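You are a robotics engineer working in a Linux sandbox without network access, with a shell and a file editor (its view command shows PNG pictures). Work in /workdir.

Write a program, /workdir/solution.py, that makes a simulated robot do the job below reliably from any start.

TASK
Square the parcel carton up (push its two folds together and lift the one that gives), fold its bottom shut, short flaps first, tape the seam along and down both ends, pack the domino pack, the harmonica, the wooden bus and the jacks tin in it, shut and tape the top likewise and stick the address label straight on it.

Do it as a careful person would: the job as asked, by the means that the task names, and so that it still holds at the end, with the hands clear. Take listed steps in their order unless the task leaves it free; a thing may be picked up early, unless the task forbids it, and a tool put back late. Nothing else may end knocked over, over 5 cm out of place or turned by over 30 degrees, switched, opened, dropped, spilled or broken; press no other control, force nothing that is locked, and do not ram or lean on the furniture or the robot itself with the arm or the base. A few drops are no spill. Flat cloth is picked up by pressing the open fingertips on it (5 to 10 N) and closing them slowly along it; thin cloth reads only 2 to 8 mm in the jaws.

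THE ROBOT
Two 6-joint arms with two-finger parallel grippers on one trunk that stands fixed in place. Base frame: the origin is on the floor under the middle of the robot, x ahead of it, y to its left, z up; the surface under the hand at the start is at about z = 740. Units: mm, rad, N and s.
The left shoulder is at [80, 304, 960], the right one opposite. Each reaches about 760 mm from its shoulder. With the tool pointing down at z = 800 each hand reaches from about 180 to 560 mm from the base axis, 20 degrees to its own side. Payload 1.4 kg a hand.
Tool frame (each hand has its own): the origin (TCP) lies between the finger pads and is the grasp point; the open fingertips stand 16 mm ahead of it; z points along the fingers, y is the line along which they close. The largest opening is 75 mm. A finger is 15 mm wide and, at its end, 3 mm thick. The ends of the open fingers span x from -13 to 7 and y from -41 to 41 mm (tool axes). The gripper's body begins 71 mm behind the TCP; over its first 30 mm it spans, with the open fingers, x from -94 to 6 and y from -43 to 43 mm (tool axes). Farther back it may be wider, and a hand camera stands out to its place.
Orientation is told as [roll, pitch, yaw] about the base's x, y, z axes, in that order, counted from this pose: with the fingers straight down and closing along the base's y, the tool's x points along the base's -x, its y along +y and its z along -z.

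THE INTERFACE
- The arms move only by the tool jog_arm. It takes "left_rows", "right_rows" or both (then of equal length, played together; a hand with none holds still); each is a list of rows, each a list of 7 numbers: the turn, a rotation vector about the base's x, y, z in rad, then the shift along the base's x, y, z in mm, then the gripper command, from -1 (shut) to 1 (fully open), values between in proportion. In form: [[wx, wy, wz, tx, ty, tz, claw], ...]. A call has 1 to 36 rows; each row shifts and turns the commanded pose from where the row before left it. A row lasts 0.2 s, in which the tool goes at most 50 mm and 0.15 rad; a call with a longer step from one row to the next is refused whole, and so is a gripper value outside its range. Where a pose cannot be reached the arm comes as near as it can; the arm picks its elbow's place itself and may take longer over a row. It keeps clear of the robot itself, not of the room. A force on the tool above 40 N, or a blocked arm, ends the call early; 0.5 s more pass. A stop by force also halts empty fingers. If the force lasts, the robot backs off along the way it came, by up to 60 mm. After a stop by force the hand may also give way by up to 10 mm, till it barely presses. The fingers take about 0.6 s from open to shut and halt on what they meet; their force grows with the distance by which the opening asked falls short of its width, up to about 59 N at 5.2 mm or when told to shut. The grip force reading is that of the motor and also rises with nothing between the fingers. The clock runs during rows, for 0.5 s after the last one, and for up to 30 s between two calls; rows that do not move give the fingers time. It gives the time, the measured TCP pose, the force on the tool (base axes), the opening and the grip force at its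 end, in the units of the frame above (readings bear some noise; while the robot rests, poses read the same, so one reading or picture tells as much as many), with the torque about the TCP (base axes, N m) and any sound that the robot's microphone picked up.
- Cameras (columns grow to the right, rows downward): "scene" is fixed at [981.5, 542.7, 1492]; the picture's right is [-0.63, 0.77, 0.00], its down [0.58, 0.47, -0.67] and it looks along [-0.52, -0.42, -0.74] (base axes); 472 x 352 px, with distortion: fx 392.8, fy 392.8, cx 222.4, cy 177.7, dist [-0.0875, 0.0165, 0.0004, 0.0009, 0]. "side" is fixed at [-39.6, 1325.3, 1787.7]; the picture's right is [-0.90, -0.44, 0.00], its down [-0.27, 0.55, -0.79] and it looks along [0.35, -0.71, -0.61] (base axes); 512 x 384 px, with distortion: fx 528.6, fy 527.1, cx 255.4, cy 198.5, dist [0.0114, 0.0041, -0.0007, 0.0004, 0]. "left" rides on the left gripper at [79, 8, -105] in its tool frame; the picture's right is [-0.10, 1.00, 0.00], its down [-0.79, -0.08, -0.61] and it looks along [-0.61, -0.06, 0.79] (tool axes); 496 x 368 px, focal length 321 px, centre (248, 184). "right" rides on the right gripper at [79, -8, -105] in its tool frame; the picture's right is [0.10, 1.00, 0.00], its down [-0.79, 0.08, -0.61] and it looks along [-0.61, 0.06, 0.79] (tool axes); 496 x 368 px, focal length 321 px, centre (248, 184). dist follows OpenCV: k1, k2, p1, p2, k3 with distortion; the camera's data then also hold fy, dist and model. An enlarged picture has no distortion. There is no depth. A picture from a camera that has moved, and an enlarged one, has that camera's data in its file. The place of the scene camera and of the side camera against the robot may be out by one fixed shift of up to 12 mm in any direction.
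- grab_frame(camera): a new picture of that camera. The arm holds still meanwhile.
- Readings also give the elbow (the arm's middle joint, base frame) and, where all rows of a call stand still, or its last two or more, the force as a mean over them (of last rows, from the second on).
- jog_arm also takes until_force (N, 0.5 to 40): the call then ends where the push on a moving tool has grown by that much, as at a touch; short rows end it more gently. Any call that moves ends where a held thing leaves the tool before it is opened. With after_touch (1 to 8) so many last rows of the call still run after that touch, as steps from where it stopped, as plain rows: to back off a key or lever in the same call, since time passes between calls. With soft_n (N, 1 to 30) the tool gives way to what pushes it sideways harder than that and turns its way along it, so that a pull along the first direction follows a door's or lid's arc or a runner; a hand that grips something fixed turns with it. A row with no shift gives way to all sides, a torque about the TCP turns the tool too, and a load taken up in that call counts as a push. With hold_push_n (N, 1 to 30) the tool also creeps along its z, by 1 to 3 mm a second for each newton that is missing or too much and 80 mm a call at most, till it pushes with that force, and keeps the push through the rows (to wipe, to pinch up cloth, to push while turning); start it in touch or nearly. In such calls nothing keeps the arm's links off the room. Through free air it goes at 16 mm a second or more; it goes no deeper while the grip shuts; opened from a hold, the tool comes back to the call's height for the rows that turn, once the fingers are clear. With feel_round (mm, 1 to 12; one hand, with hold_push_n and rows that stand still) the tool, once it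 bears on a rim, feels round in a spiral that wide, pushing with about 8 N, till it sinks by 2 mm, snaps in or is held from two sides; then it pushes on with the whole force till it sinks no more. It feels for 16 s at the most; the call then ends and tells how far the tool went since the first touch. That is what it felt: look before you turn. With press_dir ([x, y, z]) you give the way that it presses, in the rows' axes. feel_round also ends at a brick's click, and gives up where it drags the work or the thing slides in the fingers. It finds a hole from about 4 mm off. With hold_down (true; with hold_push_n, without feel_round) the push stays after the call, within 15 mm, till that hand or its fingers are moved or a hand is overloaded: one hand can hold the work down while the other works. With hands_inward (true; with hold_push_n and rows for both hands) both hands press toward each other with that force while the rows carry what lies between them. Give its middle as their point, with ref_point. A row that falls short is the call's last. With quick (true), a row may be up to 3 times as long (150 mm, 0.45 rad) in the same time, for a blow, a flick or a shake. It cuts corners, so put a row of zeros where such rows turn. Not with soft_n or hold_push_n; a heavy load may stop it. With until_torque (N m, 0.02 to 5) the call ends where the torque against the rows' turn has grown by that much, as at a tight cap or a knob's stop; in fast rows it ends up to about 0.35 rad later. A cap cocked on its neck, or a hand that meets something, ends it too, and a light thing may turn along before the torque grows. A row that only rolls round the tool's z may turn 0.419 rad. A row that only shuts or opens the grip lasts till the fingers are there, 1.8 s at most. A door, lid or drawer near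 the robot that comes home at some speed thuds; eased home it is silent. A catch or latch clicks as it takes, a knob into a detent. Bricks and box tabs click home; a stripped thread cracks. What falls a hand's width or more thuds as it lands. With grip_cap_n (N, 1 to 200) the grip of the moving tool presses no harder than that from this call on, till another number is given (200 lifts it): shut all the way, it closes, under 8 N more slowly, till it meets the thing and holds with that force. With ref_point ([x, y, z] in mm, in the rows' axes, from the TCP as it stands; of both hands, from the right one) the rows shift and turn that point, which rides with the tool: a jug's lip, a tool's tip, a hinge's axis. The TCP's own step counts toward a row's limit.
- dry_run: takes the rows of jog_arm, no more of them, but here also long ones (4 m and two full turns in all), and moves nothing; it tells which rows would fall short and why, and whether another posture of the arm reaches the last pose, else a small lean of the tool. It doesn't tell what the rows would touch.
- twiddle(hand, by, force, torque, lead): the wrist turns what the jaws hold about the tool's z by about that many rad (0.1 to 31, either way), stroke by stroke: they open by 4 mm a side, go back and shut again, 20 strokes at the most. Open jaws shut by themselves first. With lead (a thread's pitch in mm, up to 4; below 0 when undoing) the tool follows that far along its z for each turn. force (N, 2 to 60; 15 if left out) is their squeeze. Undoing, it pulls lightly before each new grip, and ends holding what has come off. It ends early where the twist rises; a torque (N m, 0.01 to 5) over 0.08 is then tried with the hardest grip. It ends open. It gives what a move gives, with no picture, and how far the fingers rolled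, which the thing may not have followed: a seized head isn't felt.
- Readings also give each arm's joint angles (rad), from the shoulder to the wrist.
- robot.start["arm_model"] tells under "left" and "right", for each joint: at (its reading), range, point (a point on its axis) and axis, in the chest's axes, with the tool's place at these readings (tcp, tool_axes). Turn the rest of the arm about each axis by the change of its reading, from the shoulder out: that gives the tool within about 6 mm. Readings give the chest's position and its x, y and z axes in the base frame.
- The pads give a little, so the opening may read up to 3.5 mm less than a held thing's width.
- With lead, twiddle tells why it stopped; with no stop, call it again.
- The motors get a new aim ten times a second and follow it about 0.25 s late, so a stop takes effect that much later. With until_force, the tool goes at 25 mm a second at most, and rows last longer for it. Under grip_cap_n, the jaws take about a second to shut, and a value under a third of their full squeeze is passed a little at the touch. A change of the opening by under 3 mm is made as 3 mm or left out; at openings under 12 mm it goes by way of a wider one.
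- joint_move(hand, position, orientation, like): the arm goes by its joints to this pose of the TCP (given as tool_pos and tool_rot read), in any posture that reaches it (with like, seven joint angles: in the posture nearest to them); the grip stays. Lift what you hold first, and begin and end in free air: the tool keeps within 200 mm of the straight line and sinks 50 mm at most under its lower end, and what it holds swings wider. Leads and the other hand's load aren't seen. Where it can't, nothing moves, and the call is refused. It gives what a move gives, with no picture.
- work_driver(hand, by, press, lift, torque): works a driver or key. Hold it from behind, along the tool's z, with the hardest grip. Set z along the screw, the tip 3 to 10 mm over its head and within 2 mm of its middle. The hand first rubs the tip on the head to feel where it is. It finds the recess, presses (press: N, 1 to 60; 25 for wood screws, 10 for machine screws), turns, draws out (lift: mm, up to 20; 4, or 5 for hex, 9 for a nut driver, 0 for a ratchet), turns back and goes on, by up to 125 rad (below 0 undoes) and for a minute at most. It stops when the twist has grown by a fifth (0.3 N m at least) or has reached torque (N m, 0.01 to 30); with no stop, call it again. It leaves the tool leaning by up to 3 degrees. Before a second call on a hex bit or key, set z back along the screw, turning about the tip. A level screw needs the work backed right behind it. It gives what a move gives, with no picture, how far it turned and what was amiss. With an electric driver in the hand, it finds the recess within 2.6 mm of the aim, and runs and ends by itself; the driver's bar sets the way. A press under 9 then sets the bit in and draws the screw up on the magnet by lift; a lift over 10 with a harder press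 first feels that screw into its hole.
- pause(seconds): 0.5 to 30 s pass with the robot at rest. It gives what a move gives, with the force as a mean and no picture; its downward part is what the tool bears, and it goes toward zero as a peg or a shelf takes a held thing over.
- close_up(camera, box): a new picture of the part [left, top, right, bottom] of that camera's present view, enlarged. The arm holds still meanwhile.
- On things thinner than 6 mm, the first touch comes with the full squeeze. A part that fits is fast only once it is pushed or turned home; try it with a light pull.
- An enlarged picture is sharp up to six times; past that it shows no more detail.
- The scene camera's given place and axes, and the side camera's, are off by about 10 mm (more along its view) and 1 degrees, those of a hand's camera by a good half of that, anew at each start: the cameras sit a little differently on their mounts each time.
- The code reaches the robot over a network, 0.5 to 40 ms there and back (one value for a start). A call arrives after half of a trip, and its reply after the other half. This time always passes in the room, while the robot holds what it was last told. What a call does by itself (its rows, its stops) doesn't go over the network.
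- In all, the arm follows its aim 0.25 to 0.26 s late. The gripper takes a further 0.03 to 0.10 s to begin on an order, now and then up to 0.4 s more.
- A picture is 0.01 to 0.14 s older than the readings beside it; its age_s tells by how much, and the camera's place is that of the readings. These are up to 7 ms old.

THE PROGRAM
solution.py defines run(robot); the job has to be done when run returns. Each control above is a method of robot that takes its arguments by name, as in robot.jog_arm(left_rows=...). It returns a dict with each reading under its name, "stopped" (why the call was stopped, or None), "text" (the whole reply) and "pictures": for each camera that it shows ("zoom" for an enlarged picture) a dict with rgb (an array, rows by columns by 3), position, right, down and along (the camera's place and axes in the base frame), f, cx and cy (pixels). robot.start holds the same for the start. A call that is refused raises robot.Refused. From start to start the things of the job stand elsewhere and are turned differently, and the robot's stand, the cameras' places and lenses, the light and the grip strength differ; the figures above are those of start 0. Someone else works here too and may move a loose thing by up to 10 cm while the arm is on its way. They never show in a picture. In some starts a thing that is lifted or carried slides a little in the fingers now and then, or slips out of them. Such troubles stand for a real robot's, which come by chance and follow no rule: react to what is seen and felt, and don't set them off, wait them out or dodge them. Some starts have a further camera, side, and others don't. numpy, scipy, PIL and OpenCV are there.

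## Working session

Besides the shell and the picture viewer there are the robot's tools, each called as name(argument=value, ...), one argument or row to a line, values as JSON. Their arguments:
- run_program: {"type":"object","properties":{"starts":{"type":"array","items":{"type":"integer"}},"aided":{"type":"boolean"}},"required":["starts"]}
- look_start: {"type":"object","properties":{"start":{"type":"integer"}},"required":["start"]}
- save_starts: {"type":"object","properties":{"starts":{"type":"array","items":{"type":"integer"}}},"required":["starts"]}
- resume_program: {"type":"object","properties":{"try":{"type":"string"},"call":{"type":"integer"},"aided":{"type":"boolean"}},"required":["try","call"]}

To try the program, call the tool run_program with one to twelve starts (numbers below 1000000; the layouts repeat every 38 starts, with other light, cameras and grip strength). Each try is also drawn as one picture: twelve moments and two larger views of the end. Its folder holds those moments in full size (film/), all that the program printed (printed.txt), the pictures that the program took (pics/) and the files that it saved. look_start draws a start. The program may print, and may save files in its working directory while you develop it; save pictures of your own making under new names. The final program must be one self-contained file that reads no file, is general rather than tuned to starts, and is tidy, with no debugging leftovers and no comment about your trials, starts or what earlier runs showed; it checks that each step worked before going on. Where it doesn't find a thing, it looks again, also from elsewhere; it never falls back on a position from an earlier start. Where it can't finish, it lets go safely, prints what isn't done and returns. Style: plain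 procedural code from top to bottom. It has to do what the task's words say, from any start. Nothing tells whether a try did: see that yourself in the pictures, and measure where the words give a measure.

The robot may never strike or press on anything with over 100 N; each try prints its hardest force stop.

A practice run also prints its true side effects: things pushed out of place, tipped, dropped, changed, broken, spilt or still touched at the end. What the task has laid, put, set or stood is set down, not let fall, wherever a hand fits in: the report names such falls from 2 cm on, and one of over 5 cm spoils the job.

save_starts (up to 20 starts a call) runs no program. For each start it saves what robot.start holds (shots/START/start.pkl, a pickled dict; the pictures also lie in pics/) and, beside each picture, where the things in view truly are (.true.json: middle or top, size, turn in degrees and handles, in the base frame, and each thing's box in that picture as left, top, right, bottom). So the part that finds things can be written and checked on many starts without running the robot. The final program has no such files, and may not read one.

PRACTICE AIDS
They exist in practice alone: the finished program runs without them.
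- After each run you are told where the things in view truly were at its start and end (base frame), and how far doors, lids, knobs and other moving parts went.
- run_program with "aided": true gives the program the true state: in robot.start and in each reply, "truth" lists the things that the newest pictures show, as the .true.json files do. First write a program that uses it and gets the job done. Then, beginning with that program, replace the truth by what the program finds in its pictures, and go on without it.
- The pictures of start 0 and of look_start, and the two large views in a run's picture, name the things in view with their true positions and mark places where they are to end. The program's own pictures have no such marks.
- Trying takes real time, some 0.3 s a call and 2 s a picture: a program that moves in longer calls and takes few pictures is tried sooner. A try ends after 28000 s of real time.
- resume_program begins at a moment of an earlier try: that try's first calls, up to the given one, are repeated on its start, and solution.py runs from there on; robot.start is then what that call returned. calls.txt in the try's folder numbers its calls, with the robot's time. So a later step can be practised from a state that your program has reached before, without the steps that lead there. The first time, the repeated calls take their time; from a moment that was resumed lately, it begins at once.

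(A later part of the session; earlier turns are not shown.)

View /workdir/v/a.png

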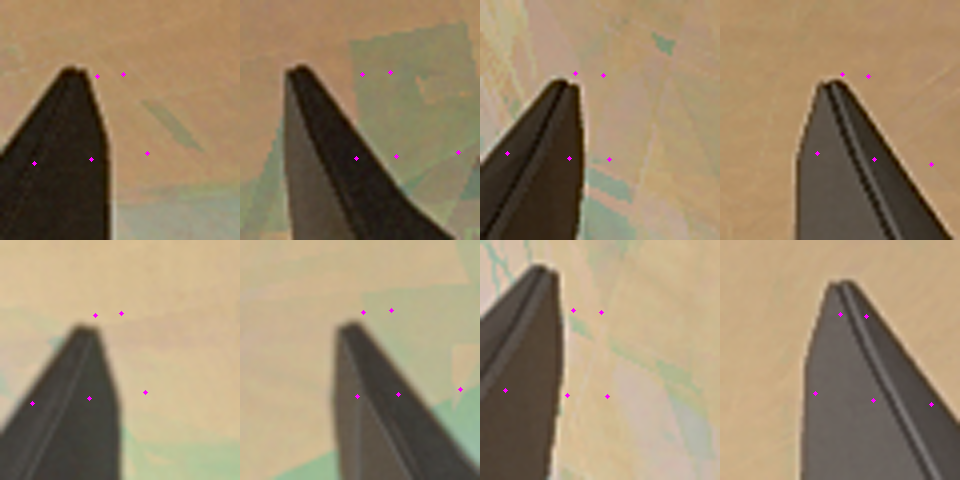

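```bash
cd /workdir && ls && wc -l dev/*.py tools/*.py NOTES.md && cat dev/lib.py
```

```text
NOTES.md
dev
pics
runs
shots
solution.py
start0
tools
v
   45 dev/boxpnp.py
  363 dev/lib.py
   29 dev/mock.py
   28 dev/pack_study.py
  394 dev/st1.py
   24 dev/study_col.py
   34 dev/study_glob.py
   22 dev/study_joint.py
   19 dev/study_lib.py
   28 dev/study_pose.py
   75 dev/vis.py
    9 tools/film.py
   19 tools/grid.py
   11 tools/jerr.py
   28 tools/kin.py
   18 tools/mont.py
   15 tools/plot.py
    5 tools/z.py
   59 NOTES.md
 1225 total
import numpy as np, json, pickle, cv2
from scipy.spatial.transform import Rotation as Rot
np.set_printoptions(precision=1,suppress=True,linewidth=170)
A=lambda *a: np.array(a[0] if len(a)==1 else a,float)
R0=np.diag([-1.,1,-1])
X,Y,Z=np.eye(3)
def unit(v): v=np.asarray(v,float); return v/np.linalg.norm(v)
def rv(w): return Rot.from_rotvec(w).as_matrix()
def logr(R): return Rot.from_matrix(R).as_rotvec()
def Rrpy(rpy): return Rot.from_euler('xyz',rpy).as_matrix()@R0
def rpy_of(R): return Rot.from_matrix(R@R0.T).as_euler('xyz')
def frame(z,x=None,y=None):
    z=unit(z)
    if x is not None:
        x=unit(A(x)-z*(z@A(x))); y=np.cross(z,x)
    else:
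        y=unit(A(y)-z*(z@A(y))); x=np.cross(y,z)
    return np.c_[x,y,z]
BASE={'left':A(60,300,960),'right':A(60,-300,960)}
LO=A(-2.583,-1.536,0.035,-1.536,0.035,-2.059);HI=A(3.019,2.059,3.054,1.536,3.107,2.059)
L2=np.hypot(245,60);B2=np.arctan2(60,245)
def ik(h,p,R):
    """six joint angles and the margin (rad) to the nearest limit"""
    sg=-1 if h=='left' else 1
    w=A(p)-44*R[:,0]-166.3*R[:,2]-BASE[h]
    a=np.arctan2(w[1],w[0]); e=A(np.cos(a),np.sin(a),0); n=A(-e[1],e[0],0)
    z=R[:,2]; ph=np.arctan2(z@e,z[2])
    if ph<-1.0: ph+=2*np.pi
    b=np.arcsin(np.clip(z@n,-1,1))
    r=w@e-20-74*np.sin(ph); hh=w[2]-74*np.cos(ph); D=np.hypot(r,hh)
    c=(D*D-264**2-L2**2)/(2*264*L2)
    el=np.arccos(np.clip(c,-1,1))
    q2=np.arctan2(r,hh)-np.arctan2(L2*np.sin(el),264+L2*np.cos(el))
    q3=el+B2; q4=ph-q2-q3
    Rn=rv(Z*a)@rv(Y*(ph-np.pi))@rv(X*b)@R0
    M=Rn.T@R; roll=np.arctan2(M[1,0],M[0,0])
    q=A(sg*a,q2,q3,q4,np.pi/2-sg*b,sg*roll)
    m=min((q-LO).min(),(HI-q).min(),el-0.25 if c<1 else -0.25-(c-1))
    return q,m
def fk(h,q):
    sg=-1 if h=='left' else 1
    a=sg*q[0]; ph=q[1]+q[2]+q[3]; b=(np.pi/2-q[4])*sg
    e=A(np.cos(a),np.sin(a),0)
    d=lambda t: e*np.sin(t)+Z*np.cos(t)
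    sh=BASE[h]+20*e; el=sh+264*d(q[1]); wr=el+L2*d(q[1]+q[2]-B2); w5=wr+74*d(ph)
    R=rv(Z*a)@rv(Y*(ph-np.pi))@rv(X*b)@R0@rv(Z*sg*q[5])
    return w5+44*R[:,0]+166.3*R[:,2],R,(sh,el,wr,w5)
def cam_in_tool(h):
    s=1 if h=='left' else -1
    return A(79,8*s,-105),np.c_[unit([-0.10*s,1,0]),unit([-0.79,-0.08*s,-0.61]),unit([-0.61,-0.06*s,0.79])]
class Bot:
    def __init__(s,robot):
        s.r=robot;s.s=robot.start;s.cmd={};s.g={};s.truth={};s.n=0;s.log=[]
        s.upd(robot.start)
        for h in BASE: s.sync(h); s.g[h]=float(np.clip(s.s[h+'_grip_width']/37.5-1,-1,1))
    def upd(s,r):
        if 'left_tool_pos' in r: s.s=r
        for t in r.get('truth') or []: s.truth[t['name']]=t
        s.last=r
        s.log.append({k:v for k,v in r.items() if k not in('pictures','text','arm_model')})
        return r
    def pose(s,h): return A(s.s[h+'_tool_pos']),Rrpy(s.s[h+'_tool_rot'])
    def q(s,h): return A(s.s[h+'_joint angles'])[[0,1,3,4,5,6]]
    def sync(s,h): s.cmd[h]=s.pose(h)
    def show(s,tag='',hs=('left','right')):
        r=s.s
        print(f"[{s.n}] t={r['time_s']} {tag}",'STOP' if r['stopped'] else '',end='')
        for h in hs:
            p,R=s.pose(h)
            print('   ',h[0],p,'err',p-s.cmd[h][0],np.degrees(logr(R@s.cmd[h][1].T)),'F',A(r[h+'_force']),'w',r[h+'_grip_width'],r[h+'_gripper_force'])
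        for l in r['text'].split('\n'):
            if not l.startswith(('left_','right_','chest','time_s','left joints','right joints')): print('    !',l[:130]) if 'as much as was asked' not in l else 0
    def call(s,name,**k):
        s.n+=1
        return s.upd(getattr(s.r,name)(**k))
    def path(s,tag='',v=40,w=0.12,wait=0,quiet=False,**k):
        """left=/right=: list of (p,R[,g]) waypoints (same count)"""
        W={h:k.pop(h) for h in list(BASE) if h in k}
        rows={h:[] for h in W};cur={h:s.cmd[h] for h in W};poses={h:[] for h in W}
        for i in range(len(next(iter(W.values())))):
            d={};n=1
            for h in W:
                wp=W[h][i];p=cur[h][0] if wp[0] is None else A(wp[0]);R=cur[h][1] if wp[1] is None else wp[1]
                if len(wp)>2: s.g[h]=wp[2]
                d[h]=(logr(R@cur[h][1].T),p-cur[h][0])
                n=max(n,int(np.ceil(max(np.linalg.norm(d[h][0])/w,np.linalg.norm(d[h][1])/v)-1e-6)))
                m=ik(h,p,R)
                if m[1]<0: print('   UNREACH',h,p,m[0].round(2).tolist(),round(m[1],2))
            for h in W:
                for j in range(1,n+1):
                    rows[h].append([float(x) for x in np.r_[d[h][0]/n,d[h][1]/n,s.g[h]]])
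                    poses[h].append((cur[h][0]+d[h][1]*j/n,rv(d[h][0]*j/n)@cur[h][1]))
                cur[h]=poses[h][-1]
        for h in W:
            rows[h]+=[[0]*6+[float(s.g[h])]]*wait;poses[h]+=[cur[h]]*wait
        N=len(rows[h])
        for i in range(0,N,36):
            r=s.call('jog_arm',**{h+'_rows':rows[h][i:i+36] for h in W},**k)
            for h in W: s.cmd[h]=poses[h][min(i+35,N-1)]
            s.log[-1]['cmd']=dict(s.cmd);s.log[-1]['g']=dict(s.g)
            if 'out of reach' in r['text']:
                s.show(tag+' SHORT',list(W));print([l for l in r['text'].split('\n') if 'out of reach' in l][0][50:330])
                if max(np.linalg.norm(s.pose(h)[0]-s.cmd[h][0]) for h in W)>25: dump(s);raise SystemExit
            if r['stopped']:
                if not quiet or 'until_force' not in k: s.show(tag,list(W))
                for h in W: s.sync(h)
                s.log[-1]['cmd']=dict(s.cmd)
                return r
        if not quiet: s.show(tag,list(W))
        return r
    def go(s,h,p=None,R=None,g=None,**k):
        return s.path(**{h:[(p,R) if g is None else (p,R,g)]},**k)
    def by(s,h,d,**k): return s.go(h,s.cmd[h][0]+A(d),**k)
    def grip(s,h,g,**k): return s.go(h,g=g,wait=k.pop('wait',3),**k)
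    def jm(s,h,p,R,tag=''):
        q,m=ik(h,p,R)
        r=s.call('joint_move',hand=h,position=[float(x) for x in p],orientation=[float(x) for x in rpy_of(R)],like=[float(x) for x in np.insert(q,2,0)])
        s.cmd[h]=(A(p),R);s.log[-1]['cmd']=dict(s.cmd);s.log[-1]['g']=dict(s.g);s.show(tag+' jm',[h]);return r
    def pic(s,c,name=None):
        p=s.call('grab_frame',camera=c)['pictures'][c]
        if name: s.save(p,name)
        return p
    def save(s,p,name):
        cv2.imwrite(name+'.png',p['rgb'][:,:,::-1]);pickle.dump((p,dict(s.truth),s.log[-1],{k:v for k,v in s.s.items() if k!='pictures'}),open(name+'.pkl','wb'))
    def caminfo(s,c):
        if c in BASE:
            p,R=s.pose(c);t,C=cam_in_tool(c);C=R@C
            return dict(position=p+R@t,right=C[:,0],down=C[:,1],along=C[:,2],f=321.4,cx=248,cy=184,size=(496,368))
        return s.fixed[c]
    def zoom(s,c,P,rad,name=None):
        k=s.caminfo(c);d=A(P)-k['position'];zz=d@k['along']
        u=k['cx']+k['f']*(d@k['right'])/zz;v=k['cy']+k['f']*(d@k['down'])/zz
        W,H=k['size'] if 'size' in k else k['rgb'].shape[1::-1]
        hh=min(k['f']*rad/zz,H/2);ww=hh*W/H
        u=np.clip(u,ww,W-ww);v=np.clip(v,hh,H-hh)
        p=s.call('close_up',camera=c,box=[int(u-ww),int(v-hh),int(u+ww),int(v+hh)])['pictures']['zoom']
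        if name: s.save(p,name)
        return p
def look_pose(h,target,dist,az,el,uv=(248,110),roll=0):
    """tool pose that has the target at pixel uv, seen from direction (az,el) in degrees"""
    az,el=np.radians([az,el]);d=A(np.cos(az)*np.cos(el),np.sin(az)*np.cos(el),-np.sin(el))
    t,C=cam_in_tool(h);ray=unit(C@A((uv[0]-248)/321.4,(uv[1]-184)/321.4,1))
    F1=frame(ray,y=Y);F2=frame(d,y=A(-np.sin(az),np.cos(az),0))
    R=rv(d*roll)@F2@F1.T
    return A(target)-d*dist-R@t,R
def start(robot,s0=None):
    b=Bot(robot)
    src=robot.start if s0 is None else pickle.load(open(f'/workdir/shots/{s0}/start.pkl','rb'))
    b.fixed={c:src['pictures'][c] for c in('scene','side') if c in src['pictures']}
    return b
def tr(b,cams=('scene',),tag=''):
    if cams: b.truth={}
    for c in cams: b.pic(c)
    o=[]
    for n,t in b.truth.items():
        if 'carton' in n:
            n=n.replace('parcel carton','').strip()
            if 'now' in t: o.append(''.join(w[0] for w in n.replace('back','K').split())+f"={t['now']:.0f}")
            elif 'centre' in t: o.append(f"C{t['centre']} yaw{t['yaw']} tilt{t['tilt']}")
    print('  TRUTH',tag,'; '.join(sorted(o)))
def touch(b,h,d,f=5,**k):
    r=b.by(h,d,v=5,until_force=f,**k);return b.pose(h)[0]

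def correct(b,des,k=1.0,**kw):
    """move the command so that the measured pose nears the desired one; des={hand:(p,R)}"""
    W={}
    for h,(p,R) in des.items():
        pm,Rm=b.pose(h);pc,Rc=b.cmd[h]
        W[h]=[(pc+k*(A(p)-pm),rv(k*logr(R@Rm.T))@Rc)]
    return b.path(**W,**kw)
def hand_cloud(h,w=0):
    P=[]
    for z,x0,t in((16,-5,3),(8,-12,4),(0,-19,6),(-10,-28,8),(-22,-39,13),(-35,-52,19),(-48,-72,25),(-57,-94,25),(-68,-94,25)):
        for x in np.linspace(x0,6,2+int((6-x0)/14)):
            for s in(-1,1):
                P+=[(x,s*w/2,z),(x,s*(w/2+t),z)]
    nf=len(P)
    for z in(-70,-90):
        for x in np.linspace(-94,6,6):
            for y in np.linspace(-45,45,5): P.append((x,y,z))
    for z in(-110,-135,-160,-190):
        for a in np.arange(0,6.28,.785): P.append((-44+29*np.cos(a),29*np.sin(a),z))
    P+=[(-85,y,-113) for y in(-15,15)]
    s=1 if h=='left' else -1
    P+=[(x,6*s,-127) for x in(0,20,40,60)]
    P+=[(88+dx,8*s+dy,-122+dz) for dx,dz in((-16,0),(16,0),(0,-16),(0,16)) for dy in(-14,14)]
    return A(P)
def arm_cloud(h,p,R):
    q,m=ik(h,p,R);_,_,(sh,el,wr,w5)=fk(h,q)
    d=unit(w5-wr);e=unit((w5-BASE[h])*[1,1,0]);n=np.cross(Z,e);o=np.cross(d,n)
    S=[(w5+o*t,30) for t in(0,25,50)]+[(wr,38),((wr+w5)/2+o*30,32)]+[(el+(wr-el)*t,36) for t in np.linspace(0,.9,6)]+[(sh+(el-sh)*t,40) for t in np.linspace(.3,1,4)]
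    return A([c for c,r in S]),A([r for c,r in S])
def boxdist(P,c,R,half):
    if len(half)==2:
        d=(P-c)@R;d=np.c_[np.hypot(d[:,0],d[:,1])-half[0],np.abs(d[:,2])-half[1]]
        return np.linalg.norm(np.maximum(d,0),axis=1)+np.minimum(d.max(1),0)
    d=np.abs((P-c)@R)-half
    return np.linalg.norm(np.maximum(d,0),axis=1)+np.minimum(d.max(1),0)
def obstacles(T):
    O={}
    for n,t in T.items():
        if 'centre' in t and 'size' in t and 'carton' not in n and 'gun' not in n:
            O[n]=(A(t['centre']),rv(Z*np.radians(t['yaw'])),A(t['size'])/2+[0,0,.5])
    if 'red tape gun' in T:
        t=T['red tape gun'];R=rv(Z*np.radians(t['yaw']));c=A(t['centre'])
        O['roll']=(c+R@A(30,12,0),R,A(50,29));O['handle']=(c+R@A(-93,-18,0),R,A(61,13,17));O['roller']=(c+R@A(120,-40,0),R,A(34,24,27))
    return O
def clear(h,p,R,O,w=0):
    P=p+hand_cloud(h,w)@R.T;C,r=arm_cloud(h,p,R)
    return {n:round(float(min(boxdist(P,*o).min(),(boxdist(C,*o)-r).min()))) for n,o in O.items()}
def alltruth(s):
    import glob
    T={}
    for f in glob.glob(f'/workdir/shots/{s}/pics/*.true.json'):
        for t in json.load(open(f))['things']: T[t['name']]=t
    if 'red tape gun' not in T: T['red tape gun']=dict(centre=list(A(T['packing board']['centre'])+[-15,-301,34]),yaw=2,size=[307,125,58])
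    return T
TIP=A(0,0,16)

def jac(h,q):
    p,R,_=fk(h,q);J=np.zeros((6,6))
    for i in range(6):
        d=np.zeros(6);d[i]=1e-5;p2,R2,_=fk(h,q+d);J[:3,i]=(p2-p)/1e-2;J[3:,i]=logr(R2@R.T)/1e-5
    return J
def dump(b): pickle.dump(b.log,open('log.pkl','wb'))
KP=A(250,220,220,11,12,9.5)
def push_pose(h,p,R,F,at=TIP):
    """command pose that makes the tool at (p,R) exert force F at the tool point at"""
    q=ik(h,p,R)[0];F=A(F);w=np.r_[F,np.cross(R@at/1000,F)]
    return fk(h,q+jac(h,q).T@w/KP)[:2]
def tip(b,h): p,R=b.pose(h);return p+R@TIP
def at_tip(t,R): return A(t)-R@TIP,R
def ang(b):
    T={t['name']:t for t in b.s['truth']}
    for k in('left wall','right wall'):
        if 'parcel carton '+k in T: return T['parcel carton '+k]['now']
    if 'parcel carton back wall' in T: return 180-T['parcel carton back wall']['now']
def resume(robot,run,call,s0):
    b=start(robot,s0);L=pickle.load(open(f'/workdir/runs/{run}/log.pkl','rb'))
    off=int(open(f'/workdir/runs/{run}/off.txt').read()) if __import__('os').path.exists(f'/workdir/runs/{run}/off.txt') else 0
    for e in L[:call-off+1][::-1]:
        if 'cmd' in e: b.cmd=dict(e['cmd']);b.g=dict(e.get('g',b.g));break
    open('off.txt','w').write(str(call));b.n=call;b.log[0]['cmd']=dict(b.cmd);b.log[0]['g']=dict(b.g)
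    return b

def fl(b,*n):
    T={t['name']:t for t in b.s['truth']}
    return [T.get('parcel carton '+k,{}).get('now') for k in n]
_HC={}
def hand_cloud(h,w=0):
    if (h,w) in _HC: return _HC[h,w]
    P=[];zz=[-68,-57,-48,-35,-22,-10,0,8,16];x0=[-94,-94,-72,-52,-39,-28,-19,-12,-5];tt=[25,25,25,19,13,8,6,4,3]
    for z in np.arange(16,-69,-4.):
        a=np.interp(z,zz,x0);t=np.interp(z,zz,tt)
        for x in np.linspace(a,6,2+int((6-a)/6)):
            for s in(-1,1): P+=[(x,s*w/2,z),(x,s*(w/2+t),z)]
    for z in(-70,-80,-90):
        for x in np.linspace(-94,6,14):
            for y in np.linspace(-45,45,12):
                if z==-70 or abs(y)==45 or x in(-94,6): P.append((x,y,z))
    for z in np.arange(-95,-195,-8):
        for a in np.arange(0,6.28,.4): P.append((-44+29*np.cos(a),29*np.sin(a),z))
    P+=[(-85,y,-113) for y in(-15,0,15)]
    s=1 if h=='left' else -1
    P+=[(x,6*s+dy,-127+dz) for x in range(-10,75,6) for dy,dz in((0,6),(6,0),(-6,0))]
    P+=[(88+dx*16*np.cos(.65)+dz*16*np.sin(.65),8*s+dy,-122+dx*16*np.sin(.65)-dz*16*np.cos(.65)) for dx in(-1,0,1) for dz in(-1,0,1) for dy in(-14,0,14)]
    _HC[h,w]=A(P);return _HC[h,w]
def carton(c,R,up=(0,0,0,0),down=(0,0,0,0)):
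    """panels of the square carton; R columns: long way, across, tube axis (up end); flap angles (deg): u+,u-,v+,v-"""
    O={};c=A(c)
    for i,(n,hw,d,L) in enumerate(((X,110,41,150),(-X,110,41,150),(Y,75,45.5,220),(-Y,75,45.5,220))):
        t=np.cross(Z,n);nm=('u+','u-','v+','v-')[i]
        O['w'+nm]=(c+R@(n*(hw+1.75)),R@np.c_[n,t,Z],A(1.75,L/2,d))
        for s,ang_,tag in((1,up,'U'),(-1,down,'D')):
            a=np.radians(ang_[i]);e=s*Z*np.cos(a)-n*np.sin(a);o=n*np.cos(a)+s*Z*np.sin(a)
            O[tag+nm]=(c+R@(n*hw+s*Z*d+e*38+o*1.75),R@np.c_[o,t,e],A(1.75,L/2-3,38))
    return O
BODY={'body':(A(0,0,900),np.eye(3),A(150,400,20))}
def worst(h,p,R,O,w=0,n=3):
    c=clear(h,p,R,O,w);return sorted(c.items(),key=lambda k:k[1])[:n]
def arms_gap(pl,Rl,pr,Rr,wl=0,wr=0):
    from scipy.spatial import cKDTree
    a=pl+hand_cloud('left',wl)@Rl.T;c=pr+hand_cloud('right',wr)@Rr.T
    Ca,ra=arm_cloud('left',pl,Rl);Cc,rc=arm_cloud('right',pr,Rr)
    ta,tc=cKDTree(a),cKDTree(c)
    return round(min(ta.query(c)[0].min(),(ta.query(Cc)[0]-rc).min(),(tc.query(Ca)[0]-ra).min(),(np.linalg.norm(Ca[:,None]-Cc,axis=2)-ra[:,None]-rc).min()))
def project(k,P):
    d=A(P)-k['position'];z=d@A(k['along']);x=d@A(k['right'])/z;y=d@A(k['down'])/z
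    if k.get('dist') is not None:
        k1,k2,p1,p2,k3=k['dist'];r=x*x+y*y;g=1+k1*r+k2*r*r+k3*r**3
        x,y=x*g+2*p1*x*y+p2*(r+2*x*x),y*g+p1*(r+2*y*y)+2*p2*x*y
    return np.stack([k['cx']+k['f']*x,k['cy']+k.get('fy',k['f'])*y],-1)
def ortho(k,o,ex,ey,w,h,s=2,grid=20):
    """picture resampled on the plane o+a*ex+b*ey (a to the right, b up), centred on o"""
    a,b_=np.meshgrid(np.arange(-w/2,w/2,1/s),np.arange(h/2,-h/2,-1/s))
    uv=project(k,A(o)+a[...,None]*A(ex)+b_[...,None]*A(ey)).astype('f4')
    im=cv2.remap(k['rgb'][:,:,::-1].copy(),uv[...,0],uv[...,1],cv2.INTER_CUBIC)
    if grid:
        for g in np.arange(-400,401,grid):
            for g2 in np.arange(-400,401,grid):
                cv2.circle(im,(int((g+w/2)*s),int((h/2-g2)*s)),3 if g==0==g2 else 1,(255,255,0) if g%100 or g2%100 else (255,0,255),-1)
    return im
ROLLER=A(142,-51,0);RR_=11.5
def gun_R(t,psi):
    h=t*np.sin(psi)+Z*np.cos(psi);zg=np.cross(Z,t);return np.c_[-h,np.cross(zg,-h),zg]
def gun_tool(P,Rg,beta,gx=-55):
    """tool pose that has the roller centre at P"""
    return A(P)+Rg@(A(gx,-21,0)-ROLLER),Rg@Rrpy([0,-beta,0])
def gun_boxes(P,Rg):
    c=A(P)-Rg@ROLLER
    return {'roll':(c+Rg@A(34,9,0),Rg,A(54,29)),'handle':(c+Rg@A(-92,-21,0),Rg,A(62,12,17)),'roller':(A(P),Rg,A(13,29)),'nose':(c+Rg@A(110,-35,0),Rg,A(40,25,29))}
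def gunT(b,cam='scene'):
    if cam: b.pic(cam)
    T=b.truth['red tape gun'];print('  GUN',T['centre'],T['yaw'],T['tilt'],T['handles']);return A(T['centre']),rv(Z*np.radians(T['yaw']))
def grasp_R(Rg,beta,flip): return Rg@Rrpy([0,-beta,0])@rv(Z*np.pi*flip)
def turn_path(R1,R2,h,p,n=6):
    """orientations from R1 to R2 by way of the joints"""
    q1,q2=ik(h,p,R1)[0],ik(h,p,R2)[0]
    return [(p,fk(h,q1+(q2-q1)*i/n)[1]) for i in range(1,n+1)]
# ---- carton model: c centre, R columns u (to left wall), v (front->back), w=u x v (points to the TOP end), th shear
def cpoints(c,R,th):
    u,v,w=R.T;e=-u*np.cos(th)+v*np.sin(th)
    W={'front':(c-76.75*e,45.5),'back':(c+76.75*e,45.5),'left':(c+111.75*u,41),'right':(c-111.75*u,41)}
    P={}
    for n,(p,d) in W.items():
        P[n+' wall']=p;P[n+' top flap']=p+d*w;P[n+' bottom flap']=p-d*w
    return P
def cfit(b,cams=('scene','side'),guess=None,quiet=False):
    from scipy.optimize import least_squares
    T={}
    for cam in cams:
        if cam in b.fixed or cam in BASE:
            b.pic(cam);T.update({t['name']:t for t in b.last['truth']})
    if not cams: T={t['name']:t for t in b.s['truth']}
    obs={};now={}
    for n,t in T.items():
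        if n=='parcel carton': obs['front wall']=A(t['centre'])
        elif n.startswith('parcel carton ') and 'now' in t:
            n=n[14:];obs[n]=A(t['pivot'] if 'flap' in n else t['centre']);now[n]=t['now']
    th=None
    for k in('left wall','right wall','back wall'):
        if k in now: th=np.radians(now[k] if k!='back wall' else 180-now[k])
    M=cpoints(np.zeros(3),np.eye(3),th if th else np.pi/2);ks=list(obs)
    a=A([M[k] for k in ks]);o=A([obs[k] for k in ks])
    R=Rot.align_vectors(o-o.mean(0),a-a.mean(0))[0].as_matrix();c=o.mean(0)-R@a.mean(0)
    err=np.abs(a@R.T+c-o).max()
    if not quiet: print('  CARTON',c,'u',(R[:,0]*100).round(),'w',(R[:,2]*100).round(),'th',None if th is None else round(np.degrees(th),1),'e%.0f'%err,' '.join(''.join(w[0] for w in k.replace('back','K').split())[:2]+'=%.0f'%v for k,v in sorted(now.items()) if 'flap' in k))
    b.now=now
    return c,R,th
_at=alltruth
def alltruth(s):
    import glob
    T={}
    for f in glob.glob(f'/workdir/shots/{s}/pics/*.true.json'):
        for t in json.load(open(f))['things']: T[t['name']]=t
    if 'packing board' not in T:
        if 'label feeder' in T: c=A(T['label feeder']['centre'])-[101,310,0]
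        elif 'red tape gun' in T: c=A(T['red tape gun']['centre'])+[15,301,0]
        else: c=A(T['parcel carton']['centre'])-[0,75,0]
        T['packing board']=dict(centre=[c[0],c[1],744],size=[920,360,9],yaw=-90)
    c=A(T['packing board']['centre'])
    if 'red tape gun' not in T: T['red tape gun']=dict(centre=list(c+[-15,-301,34]),yaw=2,size=[307,125,58])
    return T
```

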